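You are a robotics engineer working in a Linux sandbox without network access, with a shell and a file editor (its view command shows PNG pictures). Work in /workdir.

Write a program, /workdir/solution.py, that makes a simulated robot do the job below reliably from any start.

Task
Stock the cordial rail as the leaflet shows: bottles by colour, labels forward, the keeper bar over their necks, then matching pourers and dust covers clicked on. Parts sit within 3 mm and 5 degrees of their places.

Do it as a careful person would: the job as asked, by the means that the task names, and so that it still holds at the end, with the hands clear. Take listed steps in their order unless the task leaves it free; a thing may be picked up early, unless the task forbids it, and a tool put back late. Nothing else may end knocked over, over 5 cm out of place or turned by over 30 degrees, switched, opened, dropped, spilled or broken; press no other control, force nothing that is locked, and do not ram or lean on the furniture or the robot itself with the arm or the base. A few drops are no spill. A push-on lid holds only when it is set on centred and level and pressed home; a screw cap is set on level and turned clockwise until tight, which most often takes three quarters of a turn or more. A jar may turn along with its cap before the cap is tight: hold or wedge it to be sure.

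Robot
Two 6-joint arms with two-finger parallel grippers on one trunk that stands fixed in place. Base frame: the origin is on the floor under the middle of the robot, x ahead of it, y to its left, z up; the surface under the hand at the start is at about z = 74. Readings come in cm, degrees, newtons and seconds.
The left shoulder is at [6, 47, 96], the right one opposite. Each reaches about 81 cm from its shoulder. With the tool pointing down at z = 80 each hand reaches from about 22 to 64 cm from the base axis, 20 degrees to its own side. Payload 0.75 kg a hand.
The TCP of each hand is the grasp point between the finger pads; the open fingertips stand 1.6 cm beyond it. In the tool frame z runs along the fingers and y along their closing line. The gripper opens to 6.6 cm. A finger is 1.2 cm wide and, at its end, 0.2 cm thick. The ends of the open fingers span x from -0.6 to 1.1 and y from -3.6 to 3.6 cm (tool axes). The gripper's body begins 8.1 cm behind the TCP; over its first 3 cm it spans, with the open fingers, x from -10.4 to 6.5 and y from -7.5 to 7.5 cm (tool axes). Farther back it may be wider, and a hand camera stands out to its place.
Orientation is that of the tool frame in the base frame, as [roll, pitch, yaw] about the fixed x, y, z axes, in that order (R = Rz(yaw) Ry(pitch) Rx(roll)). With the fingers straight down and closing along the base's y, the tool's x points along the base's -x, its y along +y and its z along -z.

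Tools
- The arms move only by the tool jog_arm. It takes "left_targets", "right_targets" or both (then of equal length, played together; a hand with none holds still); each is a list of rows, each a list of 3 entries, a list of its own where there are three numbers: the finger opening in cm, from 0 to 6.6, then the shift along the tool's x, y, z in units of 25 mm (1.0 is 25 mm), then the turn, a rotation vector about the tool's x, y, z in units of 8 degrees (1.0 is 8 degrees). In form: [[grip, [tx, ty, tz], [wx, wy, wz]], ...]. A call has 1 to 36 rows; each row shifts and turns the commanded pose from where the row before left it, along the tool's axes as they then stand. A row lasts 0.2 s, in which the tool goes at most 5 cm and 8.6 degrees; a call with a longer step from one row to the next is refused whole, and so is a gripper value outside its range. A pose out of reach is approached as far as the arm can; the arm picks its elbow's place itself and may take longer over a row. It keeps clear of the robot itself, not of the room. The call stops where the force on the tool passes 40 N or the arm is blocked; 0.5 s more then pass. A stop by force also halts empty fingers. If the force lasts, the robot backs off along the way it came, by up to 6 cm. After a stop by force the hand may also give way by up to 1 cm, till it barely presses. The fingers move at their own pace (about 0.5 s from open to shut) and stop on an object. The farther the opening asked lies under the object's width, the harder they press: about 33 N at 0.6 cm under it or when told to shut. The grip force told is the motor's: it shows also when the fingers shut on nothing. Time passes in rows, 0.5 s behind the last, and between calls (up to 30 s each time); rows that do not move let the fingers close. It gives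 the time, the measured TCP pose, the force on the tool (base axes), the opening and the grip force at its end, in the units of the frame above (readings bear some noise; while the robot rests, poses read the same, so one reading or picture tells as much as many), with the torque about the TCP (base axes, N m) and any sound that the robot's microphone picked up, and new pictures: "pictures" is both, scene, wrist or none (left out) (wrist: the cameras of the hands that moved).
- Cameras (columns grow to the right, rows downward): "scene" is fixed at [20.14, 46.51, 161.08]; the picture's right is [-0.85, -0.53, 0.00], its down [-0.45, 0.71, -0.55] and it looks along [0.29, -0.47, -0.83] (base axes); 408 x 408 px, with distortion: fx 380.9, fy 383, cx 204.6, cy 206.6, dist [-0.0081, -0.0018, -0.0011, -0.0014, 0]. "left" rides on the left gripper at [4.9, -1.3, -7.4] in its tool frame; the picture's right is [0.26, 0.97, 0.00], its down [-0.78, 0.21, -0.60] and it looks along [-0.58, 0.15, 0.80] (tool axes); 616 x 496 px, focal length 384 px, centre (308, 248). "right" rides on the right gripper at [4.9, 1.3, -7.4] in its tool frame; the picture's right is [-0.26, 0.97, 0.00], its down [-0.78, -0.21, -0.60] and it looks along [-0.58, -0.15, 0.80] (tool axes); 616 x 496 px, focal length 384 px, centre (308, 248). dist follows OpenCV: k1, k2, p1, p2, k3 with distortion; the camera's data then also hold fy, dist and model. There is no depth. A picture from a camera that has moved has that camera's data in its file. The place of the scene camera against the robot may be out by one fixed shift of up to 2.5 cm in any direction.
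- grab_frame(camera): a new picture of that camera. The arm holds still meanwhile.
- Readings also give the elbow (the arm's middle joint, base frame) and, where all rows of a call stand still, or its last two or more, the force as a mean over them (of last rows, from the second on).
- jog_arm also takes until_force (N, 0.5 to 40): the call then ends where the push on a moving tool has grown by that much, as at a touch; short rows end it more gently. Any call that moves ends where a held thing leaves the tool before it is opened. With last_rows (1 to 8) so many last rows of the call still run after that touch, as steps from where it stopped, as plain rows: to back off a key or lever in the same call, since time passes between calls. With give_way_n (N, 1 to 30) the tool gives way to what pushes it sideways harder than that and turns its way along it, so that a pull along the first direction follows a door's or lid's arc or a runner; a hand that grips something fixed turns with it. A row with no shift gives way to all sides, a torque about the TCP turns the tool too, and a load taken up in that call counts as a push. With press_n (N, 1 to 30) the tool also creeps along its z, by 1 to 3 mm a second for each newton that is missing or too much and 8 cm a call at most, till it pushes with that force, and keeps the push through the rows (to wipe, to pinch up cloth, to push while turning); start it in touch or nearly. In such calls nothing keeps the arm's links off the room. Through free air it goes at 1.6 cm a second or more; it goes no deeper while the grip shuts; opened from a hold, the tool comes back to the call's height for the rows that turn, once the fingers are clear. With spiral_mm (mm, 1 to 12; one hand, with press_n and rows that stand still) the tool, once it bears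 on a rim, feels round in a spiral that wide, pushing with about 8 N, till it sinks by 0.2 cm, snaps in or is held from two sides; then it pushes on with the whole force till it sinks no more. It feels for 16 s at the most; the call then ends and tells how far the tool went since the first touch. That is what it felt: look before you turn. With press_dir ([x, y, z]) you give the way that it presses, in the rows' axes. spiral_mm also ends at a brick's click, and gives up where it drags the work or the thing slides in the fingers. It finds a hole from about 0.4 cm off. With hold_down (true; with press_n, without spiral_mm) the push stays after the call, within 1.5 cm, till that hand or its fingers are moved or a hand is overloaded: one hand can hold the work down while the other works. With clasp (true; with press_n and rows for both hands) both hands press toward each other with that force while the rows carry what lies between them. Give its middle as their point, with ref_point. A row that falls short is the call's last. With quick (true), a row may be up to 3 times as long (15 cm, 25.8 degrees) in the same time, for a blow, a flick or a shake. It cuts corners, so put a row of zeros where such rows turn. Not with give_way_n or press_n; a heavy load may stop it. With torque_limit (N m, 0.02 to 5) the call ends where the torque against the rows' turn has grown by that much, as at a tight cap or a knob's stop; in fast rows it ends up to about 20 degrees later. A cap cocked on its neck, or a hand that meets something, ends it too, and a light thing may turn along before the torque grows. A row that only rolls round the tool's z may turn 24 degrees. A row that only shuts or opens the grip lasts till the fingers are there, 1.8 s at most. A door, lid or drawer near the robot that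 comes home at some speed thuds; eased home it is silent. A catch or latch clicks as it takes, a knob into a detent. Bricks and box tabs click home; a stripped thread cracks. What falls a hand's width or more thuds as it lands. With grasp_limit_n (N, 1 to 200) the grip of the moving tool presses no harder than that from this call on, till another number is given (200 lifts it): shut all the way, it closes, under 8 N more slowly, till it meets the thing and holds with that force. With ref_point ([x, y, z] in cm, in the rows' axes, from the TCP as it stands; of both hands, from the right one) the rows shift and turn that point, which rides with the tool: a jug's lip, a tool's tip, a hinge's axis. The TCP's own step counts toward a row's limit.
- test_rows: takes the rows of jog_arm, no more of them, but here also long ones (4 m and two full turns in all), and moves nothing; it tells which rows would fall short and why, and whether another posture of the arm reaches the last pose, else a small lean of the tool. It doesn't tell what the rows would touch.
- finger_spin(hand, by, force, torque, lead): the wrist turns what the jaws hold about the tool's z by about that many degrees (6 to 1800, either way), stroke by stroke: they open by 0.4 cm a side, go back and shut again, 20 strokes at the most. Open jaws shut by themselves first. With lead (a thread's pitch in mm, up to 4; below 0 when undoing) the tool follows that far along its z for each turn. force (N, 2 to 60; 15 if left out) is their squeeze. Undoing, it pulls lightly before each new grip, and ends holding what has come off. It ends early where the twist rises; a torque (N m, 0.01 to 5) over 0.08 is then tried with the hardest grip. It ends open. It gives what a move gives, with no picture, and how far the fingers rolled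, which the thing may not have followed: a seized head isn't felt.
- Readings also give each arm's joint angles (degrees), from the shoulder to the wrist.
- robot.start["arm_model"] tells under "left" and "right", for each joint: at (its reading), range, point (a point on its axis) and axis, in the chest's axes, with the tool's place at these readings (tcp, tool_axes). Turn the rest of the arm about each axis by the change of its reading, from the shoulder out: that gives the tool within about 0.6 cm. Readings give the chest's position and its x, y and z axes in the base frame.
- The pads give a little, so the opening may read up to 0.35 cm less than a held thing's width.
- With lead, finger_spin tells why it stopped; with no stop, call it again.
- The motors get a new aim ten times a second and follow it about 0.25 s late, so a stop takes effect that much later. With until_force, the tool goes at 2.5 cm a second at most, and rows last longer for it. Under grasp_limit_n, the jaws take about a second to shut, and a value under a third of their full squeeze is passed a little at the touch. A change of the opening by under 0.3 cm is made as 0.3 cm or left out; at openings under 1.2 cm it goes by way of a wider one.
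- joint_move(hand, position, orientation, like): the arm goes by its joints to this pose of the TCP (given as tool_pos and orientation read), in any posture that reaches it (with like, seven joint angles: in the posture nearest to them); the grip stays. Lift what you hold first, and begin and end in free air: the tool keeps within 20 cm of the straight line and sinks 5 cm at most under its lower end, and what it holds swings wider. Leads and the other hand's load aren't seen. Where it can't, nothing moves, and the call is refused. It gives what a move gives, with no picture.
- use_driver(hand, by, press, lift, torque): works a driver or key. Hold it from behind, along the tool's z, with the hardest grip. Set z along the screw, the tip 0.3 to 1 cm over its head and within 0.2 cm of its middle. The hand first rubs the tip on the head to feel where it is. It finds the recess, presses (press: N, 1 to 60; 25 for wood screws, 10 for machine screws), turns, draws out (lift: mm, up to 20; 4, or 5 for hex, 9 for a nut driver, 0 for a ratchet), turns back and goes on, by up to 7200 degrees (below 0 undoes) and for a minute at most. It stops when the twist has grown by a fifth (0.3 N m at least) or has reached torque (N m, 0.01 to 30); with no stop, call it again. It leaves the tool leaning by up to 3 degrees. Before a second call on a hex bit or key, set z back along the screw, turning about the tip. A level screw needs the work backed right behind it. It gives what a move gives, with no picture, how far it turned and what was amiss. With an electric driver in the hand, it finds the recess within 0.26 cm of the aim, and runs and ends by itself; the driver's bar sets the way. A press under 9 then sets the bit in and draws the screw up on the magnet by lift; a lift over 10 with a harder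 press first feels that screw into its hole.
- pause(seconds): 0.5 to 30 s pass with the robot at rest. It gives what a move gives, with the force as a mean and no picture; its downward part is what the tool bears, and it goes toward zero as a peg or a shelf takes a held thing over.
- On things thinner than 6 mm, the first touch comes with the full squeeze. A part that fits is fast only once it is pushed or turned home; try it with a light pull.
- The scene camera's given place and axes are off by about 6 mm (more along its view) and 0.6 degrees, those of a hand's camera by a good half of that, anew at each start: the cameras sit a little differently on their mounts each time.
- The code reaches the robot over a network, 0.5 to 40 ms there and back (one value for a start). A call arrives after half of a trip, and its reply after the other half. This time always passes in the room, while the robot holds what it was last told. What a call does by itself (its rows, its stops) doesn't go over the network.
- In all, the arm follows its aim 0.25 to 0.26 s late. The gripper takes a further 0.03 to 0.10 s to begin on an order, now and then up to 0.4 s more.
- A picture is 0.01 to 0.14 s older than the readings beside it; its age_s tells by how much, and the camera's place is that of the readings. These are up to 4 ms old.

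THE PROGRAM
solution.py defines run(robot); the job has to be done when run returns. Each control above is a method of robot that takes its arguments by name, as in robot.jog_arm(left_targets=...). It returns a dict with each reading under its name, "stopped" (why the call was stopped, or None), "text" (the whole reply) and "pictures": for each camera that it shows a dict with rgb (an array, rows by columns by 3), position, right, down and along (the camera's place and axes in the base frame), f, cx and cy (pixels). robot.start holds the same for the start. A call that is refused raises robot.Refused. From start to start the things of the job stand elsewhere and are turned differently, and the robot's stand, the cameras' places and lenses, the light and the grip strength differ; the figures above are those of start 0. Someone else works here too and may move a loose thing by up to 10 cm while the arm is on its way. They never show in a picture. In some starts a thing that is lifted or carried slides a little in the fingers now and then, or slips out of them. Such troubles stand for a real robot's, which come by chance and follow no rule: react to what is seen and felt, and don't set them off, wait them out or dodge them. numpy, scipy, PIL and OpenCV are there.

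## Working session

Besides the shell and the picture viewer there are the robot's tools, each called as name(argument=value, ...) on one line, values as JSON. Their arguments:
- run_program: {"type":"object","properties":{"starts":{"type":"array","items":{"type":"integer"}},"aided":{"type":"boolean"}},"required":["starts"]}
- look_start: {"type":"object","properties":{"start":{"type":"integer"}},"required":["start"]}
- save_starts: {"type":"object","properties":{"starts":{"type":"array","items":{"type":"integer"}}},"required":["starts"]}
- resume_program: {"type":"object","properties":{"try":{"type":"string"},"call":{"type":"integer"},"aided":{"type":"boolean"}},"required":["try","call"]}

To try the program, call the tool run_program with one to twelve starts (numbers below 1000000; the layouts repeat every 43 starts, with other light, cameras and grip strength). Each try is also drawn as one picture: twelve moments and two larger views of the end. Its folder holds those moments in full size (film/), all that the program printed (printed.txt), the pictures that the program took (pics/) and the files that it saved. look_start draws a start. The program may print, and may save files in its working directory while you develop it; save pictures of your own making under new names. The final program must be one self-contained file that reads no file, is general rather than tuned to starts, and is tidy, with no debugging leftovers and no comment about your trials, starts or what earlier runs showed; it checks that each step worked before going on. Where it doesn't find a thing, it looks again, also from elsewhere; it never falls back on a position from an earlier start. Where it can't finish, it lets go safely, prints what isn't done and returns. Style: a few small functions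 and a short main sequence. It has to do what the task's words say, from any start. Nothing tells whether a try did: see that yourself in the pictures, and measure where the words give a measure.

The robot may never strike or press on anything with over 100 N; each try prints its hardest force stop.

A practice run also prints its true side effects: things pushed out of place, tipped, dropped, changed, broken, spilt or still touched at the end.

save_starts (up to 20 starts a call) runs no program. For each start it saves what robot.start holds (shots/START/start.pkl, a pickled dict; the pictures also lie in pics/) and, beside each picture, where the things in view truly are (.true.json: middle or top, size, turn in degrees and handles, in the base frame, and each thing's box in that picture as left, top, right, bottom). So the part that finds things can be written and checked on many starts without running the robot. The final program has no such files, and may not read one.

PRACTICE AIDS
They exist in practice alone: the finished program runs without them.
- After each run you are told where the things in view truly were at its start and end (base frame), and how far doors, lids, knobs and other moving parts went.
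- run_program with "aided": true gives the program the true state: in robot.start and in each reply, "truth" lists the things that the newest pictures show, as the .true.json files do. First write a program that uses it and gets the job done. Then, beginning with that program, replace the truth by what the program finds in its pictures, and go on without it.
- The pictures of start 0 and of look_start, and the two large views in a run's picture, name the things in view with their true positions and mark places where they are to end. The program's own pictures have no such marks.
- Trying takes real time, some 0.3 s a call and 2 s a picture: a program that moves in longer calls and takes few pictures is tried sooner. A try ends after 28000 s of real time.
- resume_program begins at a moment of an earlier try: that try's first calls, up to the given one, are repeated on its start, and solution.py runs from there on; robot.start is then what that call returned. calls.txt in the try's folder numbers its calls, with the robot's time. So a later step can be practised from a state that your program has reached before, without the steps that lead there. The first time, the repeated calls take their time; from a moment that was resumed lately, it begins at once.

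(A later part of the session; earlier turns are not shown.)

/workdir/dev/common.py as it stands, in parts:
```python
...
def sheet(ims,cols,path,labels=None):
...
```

```bash
cd /workdir; ls; ls dev runs tmp | head -100; cat dev/kin.py; cat dev/common.py
```

```text
dev
pics
runs
shots
solution.py
start0
tmp
dev:
cal1.py
cal2.py
cal3.py
cal4.py
cal5.py
cal6.py
cal7.py
common.py
ex_base.py
fing.py
fr.py
kin.py
trk.py

runs:
002_start1
005_start3
006_start3
007_start24
008_start3
008_start46
009_start1
009_start24
009_start34
010_start10
010_start7

tmp:
a.png
b.png
c.png
cal1.pkl
cal3.pkl
h0.png
left.png
right.png
sc0.png
sc1.png
sc2.png
sc3.png
import numpy as np, pickle, time, cv2
from scipy.spatial.transform import Rotation as Rot
np.set_printoptions(precision=2,suppress=True,linewidth=200)
def rv(v): return cv2.Rodrigues(np.radians(np.asarray(v,float)))[0]
def logr(R): return np.degrees(Rot.from_matrix(R).as_rotvec())
def rpy(o): return Rot.from_euler('xyz',o,degrees=True).as_matrix()
def Rz(a): return rv([0,0,a])
def Ry(a): return rv([0,a,0])
def Rx(a): return rv([a,0,0])
def T(R=np.eye(3),p=(0,0,0)):
    M=np.eye(4);M[:3,:3]=R;M[:3,3]=p;return M
inv=np.linalg.inv
SG={'left':-1,'right':1}
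def fk(h,q):
    s=SG[h];A=Rz(s*q[0]);o=np.array([6,-47.*s,96])
    e=o+A@Ry(q[1])@[5.955,0,30];F=A@Ry(q[1]+q[2]);w=e+F@[0,0,30]
    R=F@Rz(s*q[3])@Ry(q[4])@Rz(s*q[5])
    return T(R,w+R@[0,0,19.98])
def ik(h,M):
    s=SG[h];w=M[:3,3]-19.98*M[:3,2]-[6,-47.*s,96]
    az=np.degrees(np.arctan2(w[1],w[0]));r=np.hypot(w[0],w[1]);d=np.linalg.norm(w);a=np.hypot(5.955,30);b=30
    if d>a+b: return None
    bend=np.degrees(np.arccos((d*d-a*a-b*b)/(2*a*b)))
    up=np.degrees(np.arctan2(r,w[2])-np.arccos((d*d+a*a-b*b)/(2*a*d)))
    off=np.degrees(np.arctan2(5.955,30))
    q2=up-off;q3=bend+off
    W=(Rz(az)@Ry(q2+q3)).T@M[:3,:3]
    q5=np.degrees(np.arccos(np.clip(W[2,2],-1,1)));q4=np.degrees(np.arctan2(W[1,2],W[0,2]));q6=np.degrees(np.arctan2(W[2,1],-W[2,0]))
    return np.array([s*az,q2,q3,s*q4,q5,s*q6])
def tool(p,az=0,tilt=0,roll=0): return T(Rz(az)@Ry(180-tilt)@Rz(roll),p)
def qof(r,h): q=list(r[h+'_joint angles']); return np.array(q[:2]+q[3:])
def mof(r,h): return T(rpy(r[h+'_orientation']),r[h+'_tool_pos'])
def camT(h):
    s=SG[h]; al=np.array([-4.9,-1.3*s,7.4-0.65]);
    return None
class Arm:
    def __init__(s,robot,h,log):
        s.r=robot;s.h=h;s.last=robot.start;s.grip=6.6;s.log=log;s.cmd=mof(s.last,h)
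    @property
    def M(s): return mof(s.last,s.h)
    @property
    def q(s): return qof(s.last,s.h)
    def sync(s,M):
        s.last=s.r.joint_move(hand=s.h,position=list(M[:3,3]),orientation=list(Rot.from_matrix(M[:3,:3]).as_euler('xyz',degrees=True)))
        s.cmd=M.copy(); s.note()
    def note(s,pic=None):
        s.log.append(dict(h=s.h,cmd=s.cmd.copy(),r={k:v for k,v in s.last.items() if k not in('pictures','text')},pic=pic))
    def path(s,Ms,**k):
        rows=[];c=s.cmd
        for M in Ms:
            D=inv(c)@M;c=M
            rows.append([s.grip,list(D[:3,3]/2.5),list(logr(D[:3,:3])/8)])
        for i in range(0,len(rows),36):
            s.last=s.r.jog_arm(**{s.h+'_targets':rows[i:i+36]},**k)
            if s.last['stopped']:
                print('STOP',s.last['stopped']);s.cmd=s.M;s.note();return s.last
        s.cmd=c.copy();s.note();return s.last
    def line(s,M,step=3.,turn=7.,hold=0,**k):
        w=logr(s.cmd[:3,:3].T@M[:3,:3]);d=M[:3,3]-s.cmd[:3,3]
        n=int(max(1,np.ceil(np.linalg.norm(d)/step),np.ceil(np.linalg.norm(w)/turn)))
        return s.path([T(s.cmd[:3,:3]@rv(w*i/n),s.cmd[:3,3]+d*i/n) for i in range(1,n+1)]+[M]*hold,**k)
    def swing(s,M,hold=0,**k):
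        q0=ik(s.h,s.cmd);q1=ik(s.h,M)
        n=1
        while 1:
            Ms=[fk(s.h,q0+(q1-q0)*i/n) for i in range(n+1)]
            if all(np.linalg.norm(a[:3,3]-b[:3,3])<4 and np.linalg.norm(logr(a[:3,:3].T@b[:3,:3]))<8 for a,b in zip(Ms,Ms[1:])): break
            n+=1
        return s.path(Ms[1:]+[M]*hold,**k)
    def snap(s):
        r=s.r.grab_frame(camera=s.h);p=r['pictures'][s.h];s.note(p);s.log[-1]['truth']=r.get('truth');return p
import json,pickle,numpy as np,cv2
def truth(s):
    d={}
    for c in ['scene','left','right']:
        for t in json.load(open(f'/workdir/shots/{s}/pics/000_{c}.true.json'))['things']:
            d[t['name']]=t
    return d
def start(s): return pickle.load(open(f'/workdir/shots/{s}/start.pkl','rb'))
def sheet(ims,cols,path,labels=None):
    h=max(i.shape[0] for i in ims); w=max(i.shape[1] for i in ims)
    rows=(len(ims)+cols-1)//cols
    S=np.zeros((rows*h,cols*w,3),np.uint8)
    for k,i in enumerate(ims):
        i=np.ascontiguousarray(i)
        if labels: cv2.putText(i,str(labels[k]),(3,16),0,0.6,(255,0,255),2)
        S[k//cols*h:k//cols*h+i.shape[0],k%cols*w:k%cols*w+i.shape[1]]=i
    cv2.imwrite(path,S[:,:,::-1])
import glob
def runpics(run,pat='*'):
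    fs=sorted(glob.glob(f'/workdir/runs/{run}*/pics/{pat}.png'))
    return fs
def rd(f,flip=True):
    i=cv2.imread(f)[:,:,::-1]
    return i[::-1,::-1].copy() if flip and 'scene' not in f else i.copy()
```

```bash
cd /workdir; cat dev/trk.py; cat dev/fing.py; cat dev/cal7.py
```

```text
from kin import *
from scipy.ndimage import map_coordinates
def camof(p): return T(np.array([p['right'],p['down'],p['along']]).T,p['position'])
def proj(X): return X[:,:2]/X[:,2:]*384+[308,248]
def app(M,X): return X@M[:3,:3].T+M[:3,3]
def circle(c,r,n=24):
    a=(np.arange(n)+.5)*2*np.pi/n;o=np.c_[np.cos(a),np.sin(a),0*a]
    return np.array(c)+r*o,np.c_[-o[:,1],o[:,0],0*a],o
def seg(a,b,o,n):
    a=np.array(a,float);b=np.array(b,float);t=(np.arange(n)+.5)/n
    return a+np.outer(t,b-a),np.tile((b-a)/np.linalg.norm(b-a),(n,1)),np.tile(np.array(o,float),(n,1))
def atz(X,eye,z): return X+(eye-X)*((z-X[:,2])/(eye[2]-X[:,2]))[:,None]
def normals(M,X,Tn,O):
    u=proj(app(M,X));t=proj(app(M,X+.01*Tn))-u;o=proj(app(M,X+.01*O))-u
    n=np.c_[t[:,1],-t[:,0]];n/=np.linalg.norm(n,axis=1)[:,None]+1e-12
    return u,n*np.sign((n*o).sum(1))[:,None]
def search(F,u,n,R,thr):
    s=np.arange(-R-1,R+1.01,.5)
    P=u[:,None]+n[:,None]*s[:,None]
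    v=map_coordinates(F,[P[...,1],P[...,0]],order=1,cval=np.nan)
    g=np.nan_to_num(v[:,2:]-v[:,:-2],nan=-1)
    k=np.clip(np.argmax(g*(1-.5*np.abs(s[1:-1])/(R+1)),1),2,g.shape[1]-3);i=np.arange(len(u))
    w=np.clip(np.array([g[i,k+j] for j in range(-2,3)])-.3*g[i,k],0,None)
    d=s[1:-1][k]+.5*(w*np.arange(-2,3)[:,None]).sum(0)/(w.sum(0)+1e-9)
    return d,(g[i,k]>thr)&~np.isnan(v[i,k]+v[i,k+2])&(abs(d)<R)
def rail(g,eye):
    h,fl,r,p,lx,ly=g;E=[]
    for k in(-1.5,-.5,.5,1.5):
        c=np.array([k*p,0,0])
        for z,z2 in((h,fl),(fl,h)):
            X,Tn,O=circle(c+[0,0,z],r,40);E.append((X,Tn,-O,np.linalg.norm((atz(X,eye,z2)-c)[:,:2],axis=1)<r-.25))
    for s in(-1,1):
        E.append((*seg([-lx,s*ly,h],[lx,s*ly,h],[0,s,0],40),np.full(40,s*eye[1]<ly-1)))
        E.append((*seg([s*lx,-ly,h],[s*lx,ly,h],[s,0,0],12),np.full(12,s*eye[0]<lx-1)))
    return [np.concatenate(e) for e in zip(*E)]
def bar(g,eye):
    th,r,p,r2,p2,lx,ly=g;E=[]
    for x,rr in[(k*p,r) for k in(-1.5,-.5,.5,1.5)]+[(-p2,r2),(p2,r2)]:
        X,Tn,O=circle([x,0,th/2],rr,30 if rr>1 else 16);E.append((X,Tn,-O,((eye-X)*O).sum(1)>0))
    for s in(-1,1):
        E.append((*seg([-lx,s*ly,th/2],[lx,s*ly,th/2],[0,s,0],40),np.full(40,s*eye[1]<ly-1)))
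        E.append((*seg([s*lx,-ly,th/2],[s*lx,ly,th/2],[s,0,0],8),np.full(8,s*eye[0]<lx-1)))
    return [np.concatenate(e) for e in zip(*E)]
def twist(x): return T(rv(x[:3]),x[3:6])
def fit(F,M,model,g,thr,Rs=(24,16,10,6,4,3,2,2),sig=(3,3,3,1,1,1),mask=None):
    # M: object->camera
    x=np.zeros(7);sig=tuple(sig)+(.3,)
    for R in Rs:
        Mx=M@twist(x);X,Tn,O,vis=model(g,inv(Mx)[:3,3]);u,n=normals(Mx,X,Tn,O)
        d,ok=search(F,u,n,R,thr);ok&=vis;tg=u+n*d[:,None]
        for it in range(3):
            f=lambda x:((proj(app(M@twist(x),X))-tg)*n).sum(1)+x[6]
            r=f(x);J=np.array([(f(x+e*1e-3)-r)/1e-3 for e in np.eye(7)]).T
            w=ok/(1+(r/(R/4))**2)**2/(R/2)**2
            x=x-np.linalg.solve(J.T@(J*w[:,None])+np.diag(1/np.array(sig)**2.),J.T@(w*r)+x/np.array(sig)**2.)
    good=ok&(abs(r)<1)
    fit.b=x[6];return M@twist(x),good,tg,n,vis,r
def lum(rgb): return cv2.GaussianBlur(rgb.astype(np.float32).mean(2)/100,(0,0),.6)
def woody(rgb):
    f=cv2.GaussianBlur(rgb.astype(np.float32),(0,0),.6);return -f[...,2]/255
class S: pass
def gn(res,y,nimg=0,its=5):
    for it in range(its):
        r=res(y);J=np.array([(res(y+e*1e-4)-r)/1e-4 for e in np.eye(len(y))]).T;w=np.ones(len(r))
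        if it>0 and nimg: w[:6*nimg]=np.repeat(1/(1+(r[:6*nimg].reshape(-1,6)**2).sum(1)/30),6)
        y=y-np.linalg.solve(J.T@(J*w[:,None]),J.T@(w*r))
    s=S();s.x=y;r=res(y);s.cost=np.median((r[:6*nimg].reshape(-1,6)**2).sum(1)) if nimg else r@r;return s
from trk import *
from common import *
def fmodel(g,w):
    xa,ya,xb,yb,zt,xb2,yb2,xa2,ya2,ya1=g;E=[]
    for s in(-1,1):
        f=lambda x,y,z:[x,s*(w/2+y),z]
        E.append(seg(f(xb,yb,zt),f(xb2,yb2,-3),[-.6,-s,0],30))
        E.append(seg(f(xa,ya,zt),f(xa2,ya2,-1),[1,s*.1,.5],20))
        E.append(seg(f(xa,ya1,zt),f(xb,yb,zt),[0,-s,0],8))
    X,Tn,O=[np.concatenate(e) for e in zip(*E)]
    return X,Tn,O
log=pickle.load(open(f'../runs/009_start1/log.pkl','rb'));l=[l for l in log if l.get('tag')=='finger'][0]
M=inv(camof(l['pic']))@mof(l['r'],'left')
def pp(x,y,z): return np.array([615,495])-proj(app(M,np.array([[x,y,z]])))[0]
def ld(p,a,b): t=(b-a)/np.linalg.norm(b-a);return t[0]*(p[1]-a[1])-t[1]*(p[0]-a[0])
def res(g):
    xa,ya,xb,yb,zt,xb2,yb2,xa2,ya2,ya1=g;r=[]
    B=lambda s,w:pp(xb,s*(w/2+yb),zt);A=lambda s,w:pp(xa,s*(w/2+ya),zt);B2=lambda s,w:pp(xb2,s*(w/2+yb2),-3);A2=lambda s,w:pp(xa2,s*(w/2+ya2),-1)
    r=np.r_[B(1,6.59)-[197,268],A(1,6.59)-[180,298],B(-1,6.59)-[437,324],A(-1,6.59)-[440,361],B(1,2)-[276,286],A(1,2)-[263,318],A(-1,2)-[345,337],
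      ld([147,0],B(1,6.59),B2(1,6.59)),ld([254,0],B(1,2),B2(1,2)),ld([604,0],B(-1,6.59),B2(-1,6.59)),ld([0,197],A(1,6.59),A2(1,6.59)),ld([48,177],A(1,2),A2(1,2)),ld([616,346],A(-1,6.59),A2(-1,6.59)),ld([548,288],A(-1,2),A2(-1,2)),ya1]
    return r
g=gn(res,np.array([.4,.1,-.4,0,1.6,-1.5,0,1.5,1.5,0]),its=10).x;print(g,res(g))
sets=[]
for run in('24','1','34'):
    log=pickle.load(open(f'../runs/009_start{run}/log.pkl','rb'))
    for h in SG: sets.append([(l['pic'],mof(l['r'],h),l['r'][h+'_width']) for l in log if l.get('tag')=='finger' and l['h']==h and l['r'][h+'_width']>2.5])
for s in range(46):
    st=start(s)
    for h in SG: sets.append([(st['pictures'][h],mof(st,h),st[h+'_width'])])
Ms=[inv(camof(S_[0][0]))@S_[0][1] for S_ in sets];xs=np.zeros((len(sets),7));sig=np.array([.2,.2,.2,.22,.22,.22,.2])
F=[[lum(p['rgb']) for p,_,_ in S_] for S_ in sets]
def mt(x): return twist(x)
for R in(40,30,20,14,8,5,3,2,2,2):
    A=np.eye(10)*(1e4 if R>10 else 1e-2);b=np.zeros(10);st_=[];rs=[]
    for k,S_ in enumerate(sets):
        D=[]
        for (p,_,w),Fi in zip(S_,F[k]):
            X,Tn,O=fmodel(g,w);u,n=normals(mt(xs[k])@Ms[k],X,Tn,O);d,ok=search(Fi,u,n,R,.1);D.append((w,u+n*d[:,None],n,ok))
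        f=lambda x,gg:np.concatenate([((proj(app(mt(x)@Ms[k],fmodel(gg,w)[0]))-tg)*n).sum(1)+x[6] for w,tg,n,ok in D]);ok=np.concatenate([d[3] for d in D])
        x=xs[k];r=f(x,g);Jx=np.array([(f(x+e*1e-3,g)-r)/1e-3 for e in np.eye(7)]).T;Jg=np.array([(f(x,g+e*1e-3)-r)/1e-3 for e in np.eye(10)]).T
        w=ok/(1+(r/(R/3))**2)**2/(R/2)**2;H=Jx.T@(Jx*w[:,None])+np.diag(1/sig**2);c=Jx.T@(w*r)+x/sig**2;B=Jx.T@(Jg*w[:,None])
        A+=Jg.T@(Jg*w[:,None])-B.T@inv(H)@B;b+=Jg.T@(w*r)-B.T@inv(H)@c;st_.append((H,B,c));rs.append((np.median(abs(r[ok])),(ok&(abs(r)<.7)).mean()))
    dg=-np.linalg.solve(A,b);g=g+dg
    for k,(H,B,c) in enumerate(st_): xs[k]-=inv(H)@(c+B@dg)
    print(R,np.round(g,3).tolist(),np.median(rs,0),np.min(rs,0)[1])
print(xs[:6]);print('sd',xs[6:].std(0),'mean L',xs[6::2].mean(0),'mean R',xs[7::2].mean(0),'max',abs(xs).max(0));print(np.sort(np.array(rs)[:,1])[:10])
print('nominal cam',[np.round(np.mean([inv(M) for M in Ms[6+k::2]],0),3)[:3].tolist() for k in(0,1)])
print('true cam pos sd',np.std([inv(mt(x)@M)[:3,3] for x,M in zip(xs[6::2],Ms[6::2])],0),'given sd',np.std([inv(M)[:3,3] for M in Ms[6::2]],0))
src=open('cal4.py').read()
src=src.replace("    keys=sorted","    B=[l for l in Q if l['tag']=='bar'];Q=[l for l in Q if l['tag']=='rail']\n    keys=sorted")
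a=src.index("for name,use in(");b=src.index("\n",a)
src=src[:a]+"for name,use in(('+base',[1]),):"+src[b:]
src=src.replace("np.ravel(x[use])/1","x[1]/[.1,.1,.1,.5,.5,.5]").replace("name=='+base+sag'","1").replace("x[0],x[1],x[7]","x[0],x[1],x[6]")
src+='''
        E=[]
        for l in B:
            D=inv(l['W'])@fkx(h,ik(h,mof(l['r'],h))+x[0],x)@l['C0']@twist(x[6])@l['M'];E.append(np.r_[logr(D[:3,:3]),D[:3,3]])
        if B: print('     bar err mean',np.median(E,0),'sd',np.std(E,0))
'''
exec(src)
```

View /workdir/start0/pics/000_scene.png

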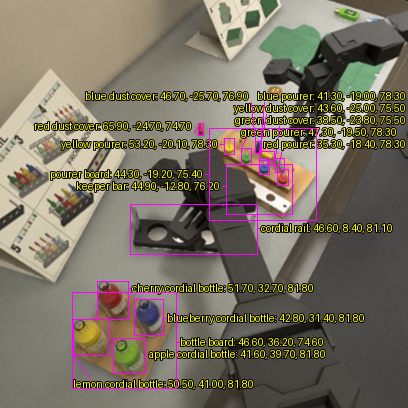

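```bash
cd /workdir/dev; cat cal4.py; python3 -c "
from common import *
for run in ('24','1','34'):
    log=pickle.load(open(f'../runs/009_start{run}/log.pkl','rb'))
    L=[l for l in log if l.get('pic') is not None and l.get('tag') not in ('rail','bar','finger')]
    print(run,[(l['h'],l.get('tag')) for l in L])
log=pickle.load(open(f'../runs/009_start1/log.pkl','rb'))
L=[l for l in log if l.get('pic') is not None and l.get('tag') not in ('rail','bar','finger')]
sheet([l['pic']['rgb'][::-1,::-1] for l in L[:12]],3,'../tmp/a.png',[l['tag'] for l in L[:12]])
"; cat ../solution.py | tail -60
```

```text
from trk import *
from scipy.optimize import least_squares
exec(open('cal2.py').read().split('for (run,h)')[0].replace('cal1.pkl','cal3.pkl'))
def fkx(h,q,x):
    s=SG[h];M=T(p=[6,-47*s,96])@twist(x[1])@T(Rz(s*q[0]))@twist(x[2]*[1,0,0,1,1,0])@T(Ry(q[1]))@T(p=[5.955,0,30])@twist(x[3]*[1,0,1,0,0,1])@T(Ry(q[2]))@T(p=[0,0,30])@T(Rz(s*q[3]))@twist(x[4]*[1,0,0,1,1,1])@T(Ry(q[4]))@twist(x[5]*[1,0,0,1,1,0])@T(Rz(s*q[5]))@T(p=[0,0,19.98])
    return M
for (run,h),Q in out.items():
    keys=sorted(set(l['key'] for l in Q))
    for l in Q:
        X=l['X'];f=lambda x:((proj(app(l['M']@twist(x),X))-l['tg'])*l['n']).sum(1)+x[6];r=f(np.zeros(7));J=np.array([(f(e*1e-3)-r)/1e-3 for e in np.eye(7)]).T
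        l['cov']=inv(J.T@J)[:6,:6]*.4**2+np.diag([.03]*3+[.01]*3)**2;l['L']=np.linalg.cholesky(inv(l['cov'])).T
        l['q']=ik(h,mof(l['r'],h));l['tau']=grav(h,l['q']);l['lag']=ik(h,l['cmd'])-l['q']
    print(run,h,'meas sd',np.median([np.sqrt(np.diag(l['cov'])) for l in Q],0))
    for name,use in(('off+cam',[]),('+sag',[7]),('+base',[1]),('+base+sag',[1,7]),('+base+sin',[1,10,11]),('dh+sag',[1,2,3,4,5,7])):
        act=[0,6]+use
        def full(y):
            x=np.zeros((12,6));x[act]=y[:len(act)*6].reshape(-1,6);return x,y[len(act)*6:].reshape(-1,3)
        def res(y,show=False):
            x,o=full(y);R=[]
            for l in Q:
                qr=np.radians(l['q']);dq=x[0]+x[7]*l['tau']+x[8]*np.tanh(l['tau']/.05)+x[9]*l['lag']+x[10]*np.sin(qr)+x[11]*np.cos(qr);k=o[keys.index(l['key'])]
                C=fkx(h,l['q']+dq,x)@l['C0']@twist(x[6]);D=inv(l['M'])@inv(C)@l['W']@T(Rz(k[2]),[k[0],k[1],0]);e=np.r_[logr(D[:3,:3]),D[:3,3]]
                R.append(e if show else l['L']@e)
            if show: return np.array(R)
            return np.r_[np.ravel(R),x[0]/3,x[6]/.4,np.ravel(x[use])/1,np.ravel(o/[.05,.05,.3])]
        s=gn(res,np.zeros(len(act)*6+3*len(keys)),len(Q));r=res(s.x,True);x,o=full(s.x)
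        print('  ',name,'chi2 %.1f'%s.cost,'rms',1.48*np.median(abs(r),0), *([x[0],x[1],x[7]] if name=='+base+sag' else []))
24 [('left', 'apple cordial bottle'), ('left', 'apple cordial bottle'), ('left', 'cherry cordial bottle'), ('left', 'cherry cordial bottle'), ('left', 'lemon cordial bottle'), ('left', 'lemon cordial bottle'), ('left', 'blueberry cordial bottle'), ('left', 'blueberry cordial bottle'), ('right', 'green pourer'), ('right', 'green pourer'), ('right', 'green dust cover'), ('right', 'green dust cover'), ('right', 'red pourer'), ('right', 'red pourer'), ('right', 'red dust cover'), ('right', 'red dust cover'), ('right', 'yellow pourer'), ('right', 'yellow pourer'), ('right', 'yellow dust cover'), ('right', 'yellow dust cover'), ('right', 'blue pourer'), ('right', 'blue pourer'), ('right', 'blue dust cover'), ('right', 'blue dust cover')]
1 [('left', 'apple cordial bottle'), ('left', 'apple cordial bottle'), ('left', 'cherry cordial bottle'), ('left', 'cherry cordial bottle'), ('left', 'lemon cordial bottle'), ('left', 'lemon cordial bottle'), ('left', 'blueberry cordial bottle'), ('left', 'blueberry cordial bottle'), ('right', 'green pourer'), ('right', 'green pourer'), ('right', 'green dust cover'), ('right', 'green dust cover'), ('right', 'red pourer'), ('right', 'red pourer'), ('right', 'red dust cover'), ('right', 'red dust cover'), ('right', 'yellow pourer'), ('right', 'yellow pourer'), ('right', 'yellow dust cover'), ('right', 'yellow dust cover'), ('right', 'blue pourer'), ('right', 'blue pourer'), ('right', 'blue dust cover'), ('right', 'blue dust cover')]
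34 [('left', 'apple cordial bottle'), ('left', 'apple cordial bottle'), ('left', 'cherry cordial bottle'), ('left', 'cherry cordial bottle'), ('left', 'lemon cordial bottle'), ('left', 'lemon cordial bottle'), ('left', 'blueberry cordial bottle'), ('left', 'blueberry cordial bottle'), ('right', 'green pourer'), ('right', 'green pourer'), ('right', 'green dust cover'), ('right', 'green dust cover'), ('right', 'red pourer'), ('right', 'red pourer'), ('right', 'red dust cover'), ('right', 'red dust cover'), ('right', 'yellow pourer'), ('right', 'yellow pourer'), ('right', 'yellow dust cover'), ('right', 'yellow dust cover'), ('right', 'blue pourer'), ('right', 'blue pourer'), ('right', 'blue dust cover'), ('right', 'blue dust cover')]
    up=np.degrees(np.arctan2(r,w[2])-np.arccos((d*d+a*a-b*b)/(2*a*d)))
    off=np.degrees(np.arctan2(5.955,30))
    q2=up-off;q3=bend+off
    W=(Rz(az)@Ry(q2+q3)).T@M[:3,:3]
    q5=np.degrees(np.arccos(np.clip(W[2,2],-1,1)));q4=np.degrees(np.arctan2(W[1,2],W[0,2]));q6=np.degrees(np.arctan2(W[2,1],-W[2,0]))
    return np.array([s*az,q2,q3,s*q4,q5,s*q6])
def tool(p,az=0,tilt=0,roll=0): return T(Rz(az)@Ry(180-tilt)@Rz(roll),p)
def qof(r,h): q=list(r[h+'_joint angles']); return np.array(q[:2]+q[3:])
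def mof(r,h): return T(rpy(r[h+'_orientation']),r[h+'_tool_pos'])
def camT(h):
    s=SG[h]; al=np.array([-4.9,-1.3*s,7.4-0.65]);
    return None
class Arm:
    def __init__(s,robot,h,log):
        s.r=robot;s.h=h;s.last=robot.start;s.grip=6.6;s.log=log;s.cmd=mof(s.last,h)
    @property
    def M(s): return mof(s.last,s.h)
    @property
    def q(s): return qof(s.last,s.h)
    def sync(s,M):
        s.last=s.r.joint_move(hand=s.h,position=list(M[:3,3]),orientation=list(Rot.from_matrix(M[:3,:3]).as_euler('xyz',degrees=True)))
        s.cmd=M.copy(); s.note()
    def note(s,pic=None):
        s.log.append(dict(h=s.h,cmd=s.cmd.copy(),r={k:v for k,v in s.last.items() if k not in('pictures','text')},pic=pic))
    def path(s,Ms,**k):
        rows=[];c=s.cmd
        for M in Ms:
            D=inv(c)@M;c=M
            rows.append([s.grip,list(D[:3,3]/2.5),list(logr(D[:3,:3])/8)])
        for i in range(0,len(rows),36):
            s.last=s.r.jog_arm(**{s.h+'_targets':rows[i:i+36]},**k)
            if s.last['stopped']:
                print('STOP',s.last['stopped']);s.cmd=s.M;s.note();return s.last
        s.cmd=c.copy();s.note();return s.last
    def line(s,M,step=3.,turn=7.,hold=0,**k):
        w=logr(s.cmd[:3,:3].T@M[:3,:3]);d=M[:3,3]-s.cmd[:3,3]
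        n=int(max(1,np.ceil(np.linalg.norm(d)/step),np.ceil(np.linalg.norm(w)/turn)))
        return s.path([T(s.cmd[:3,:3]@rv(w*i/n),s.cmd[:3,3]+d*i/n) for i in range(1,n+1)]+[M]*hold,**k)
    def swing(s,M,hold=0,**k):
        q0=ik(s.h,s.cmd);q1=ik(s.h,M)
        n=1
        while 1:
            Ms=[fk(s.h,q0+(q1-q0)*i/n) for i in range(n+1)]
            if all(np.linalg.norm(a[:3,3]-b[:3,3])<4 and np.linalg.norm(logr(a[:3,:3].T@b[:3,:3]))<8 for a,b in zip(Ms,Ms[1:])): break
            n+=1
        return s.path(Ms[1:]+[M]*hold,**k)
    def snap(s):
        r=s.r.grab_frame(camera=s.h);p=r['pictures'][s.h];s.note(p);s.log[-1]['truth']=r.get('truth');return p
def run(robot):
    log=[];L=Arm(robot,'left',log);R=Arm(robot,'right',log)
    rng=np.random.default_rng(1)
    L.sync(tool([35,25,104]));R.sync(tool([35,-25,104]))
    for A,Ms in((L,[tool([50,18,98],-30,0),tool([55,3,97],-42,45),tool([42,36,97],-10,0)]),(R,[tool([40,-25,88],30,20)])):
        for k,M in enumerate(Ms):
            A.swing(M);q=ik(A.h,M);d=np.ones(6)
            for i in range(50):
                d*=np.where(rng.random(6)<.2,-1,1)
                q=q+d*rng.choice([0,.05,.1,.2,.4,.8],6)*[1,1,1,1.5,1.5,1.5]
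                A.path([fk(A.h,q)]*(1+(i%5==4)));log[-1]['tag']=(A.h,k)
    pickle.dump(log,open('log.pkl','wb'))
```

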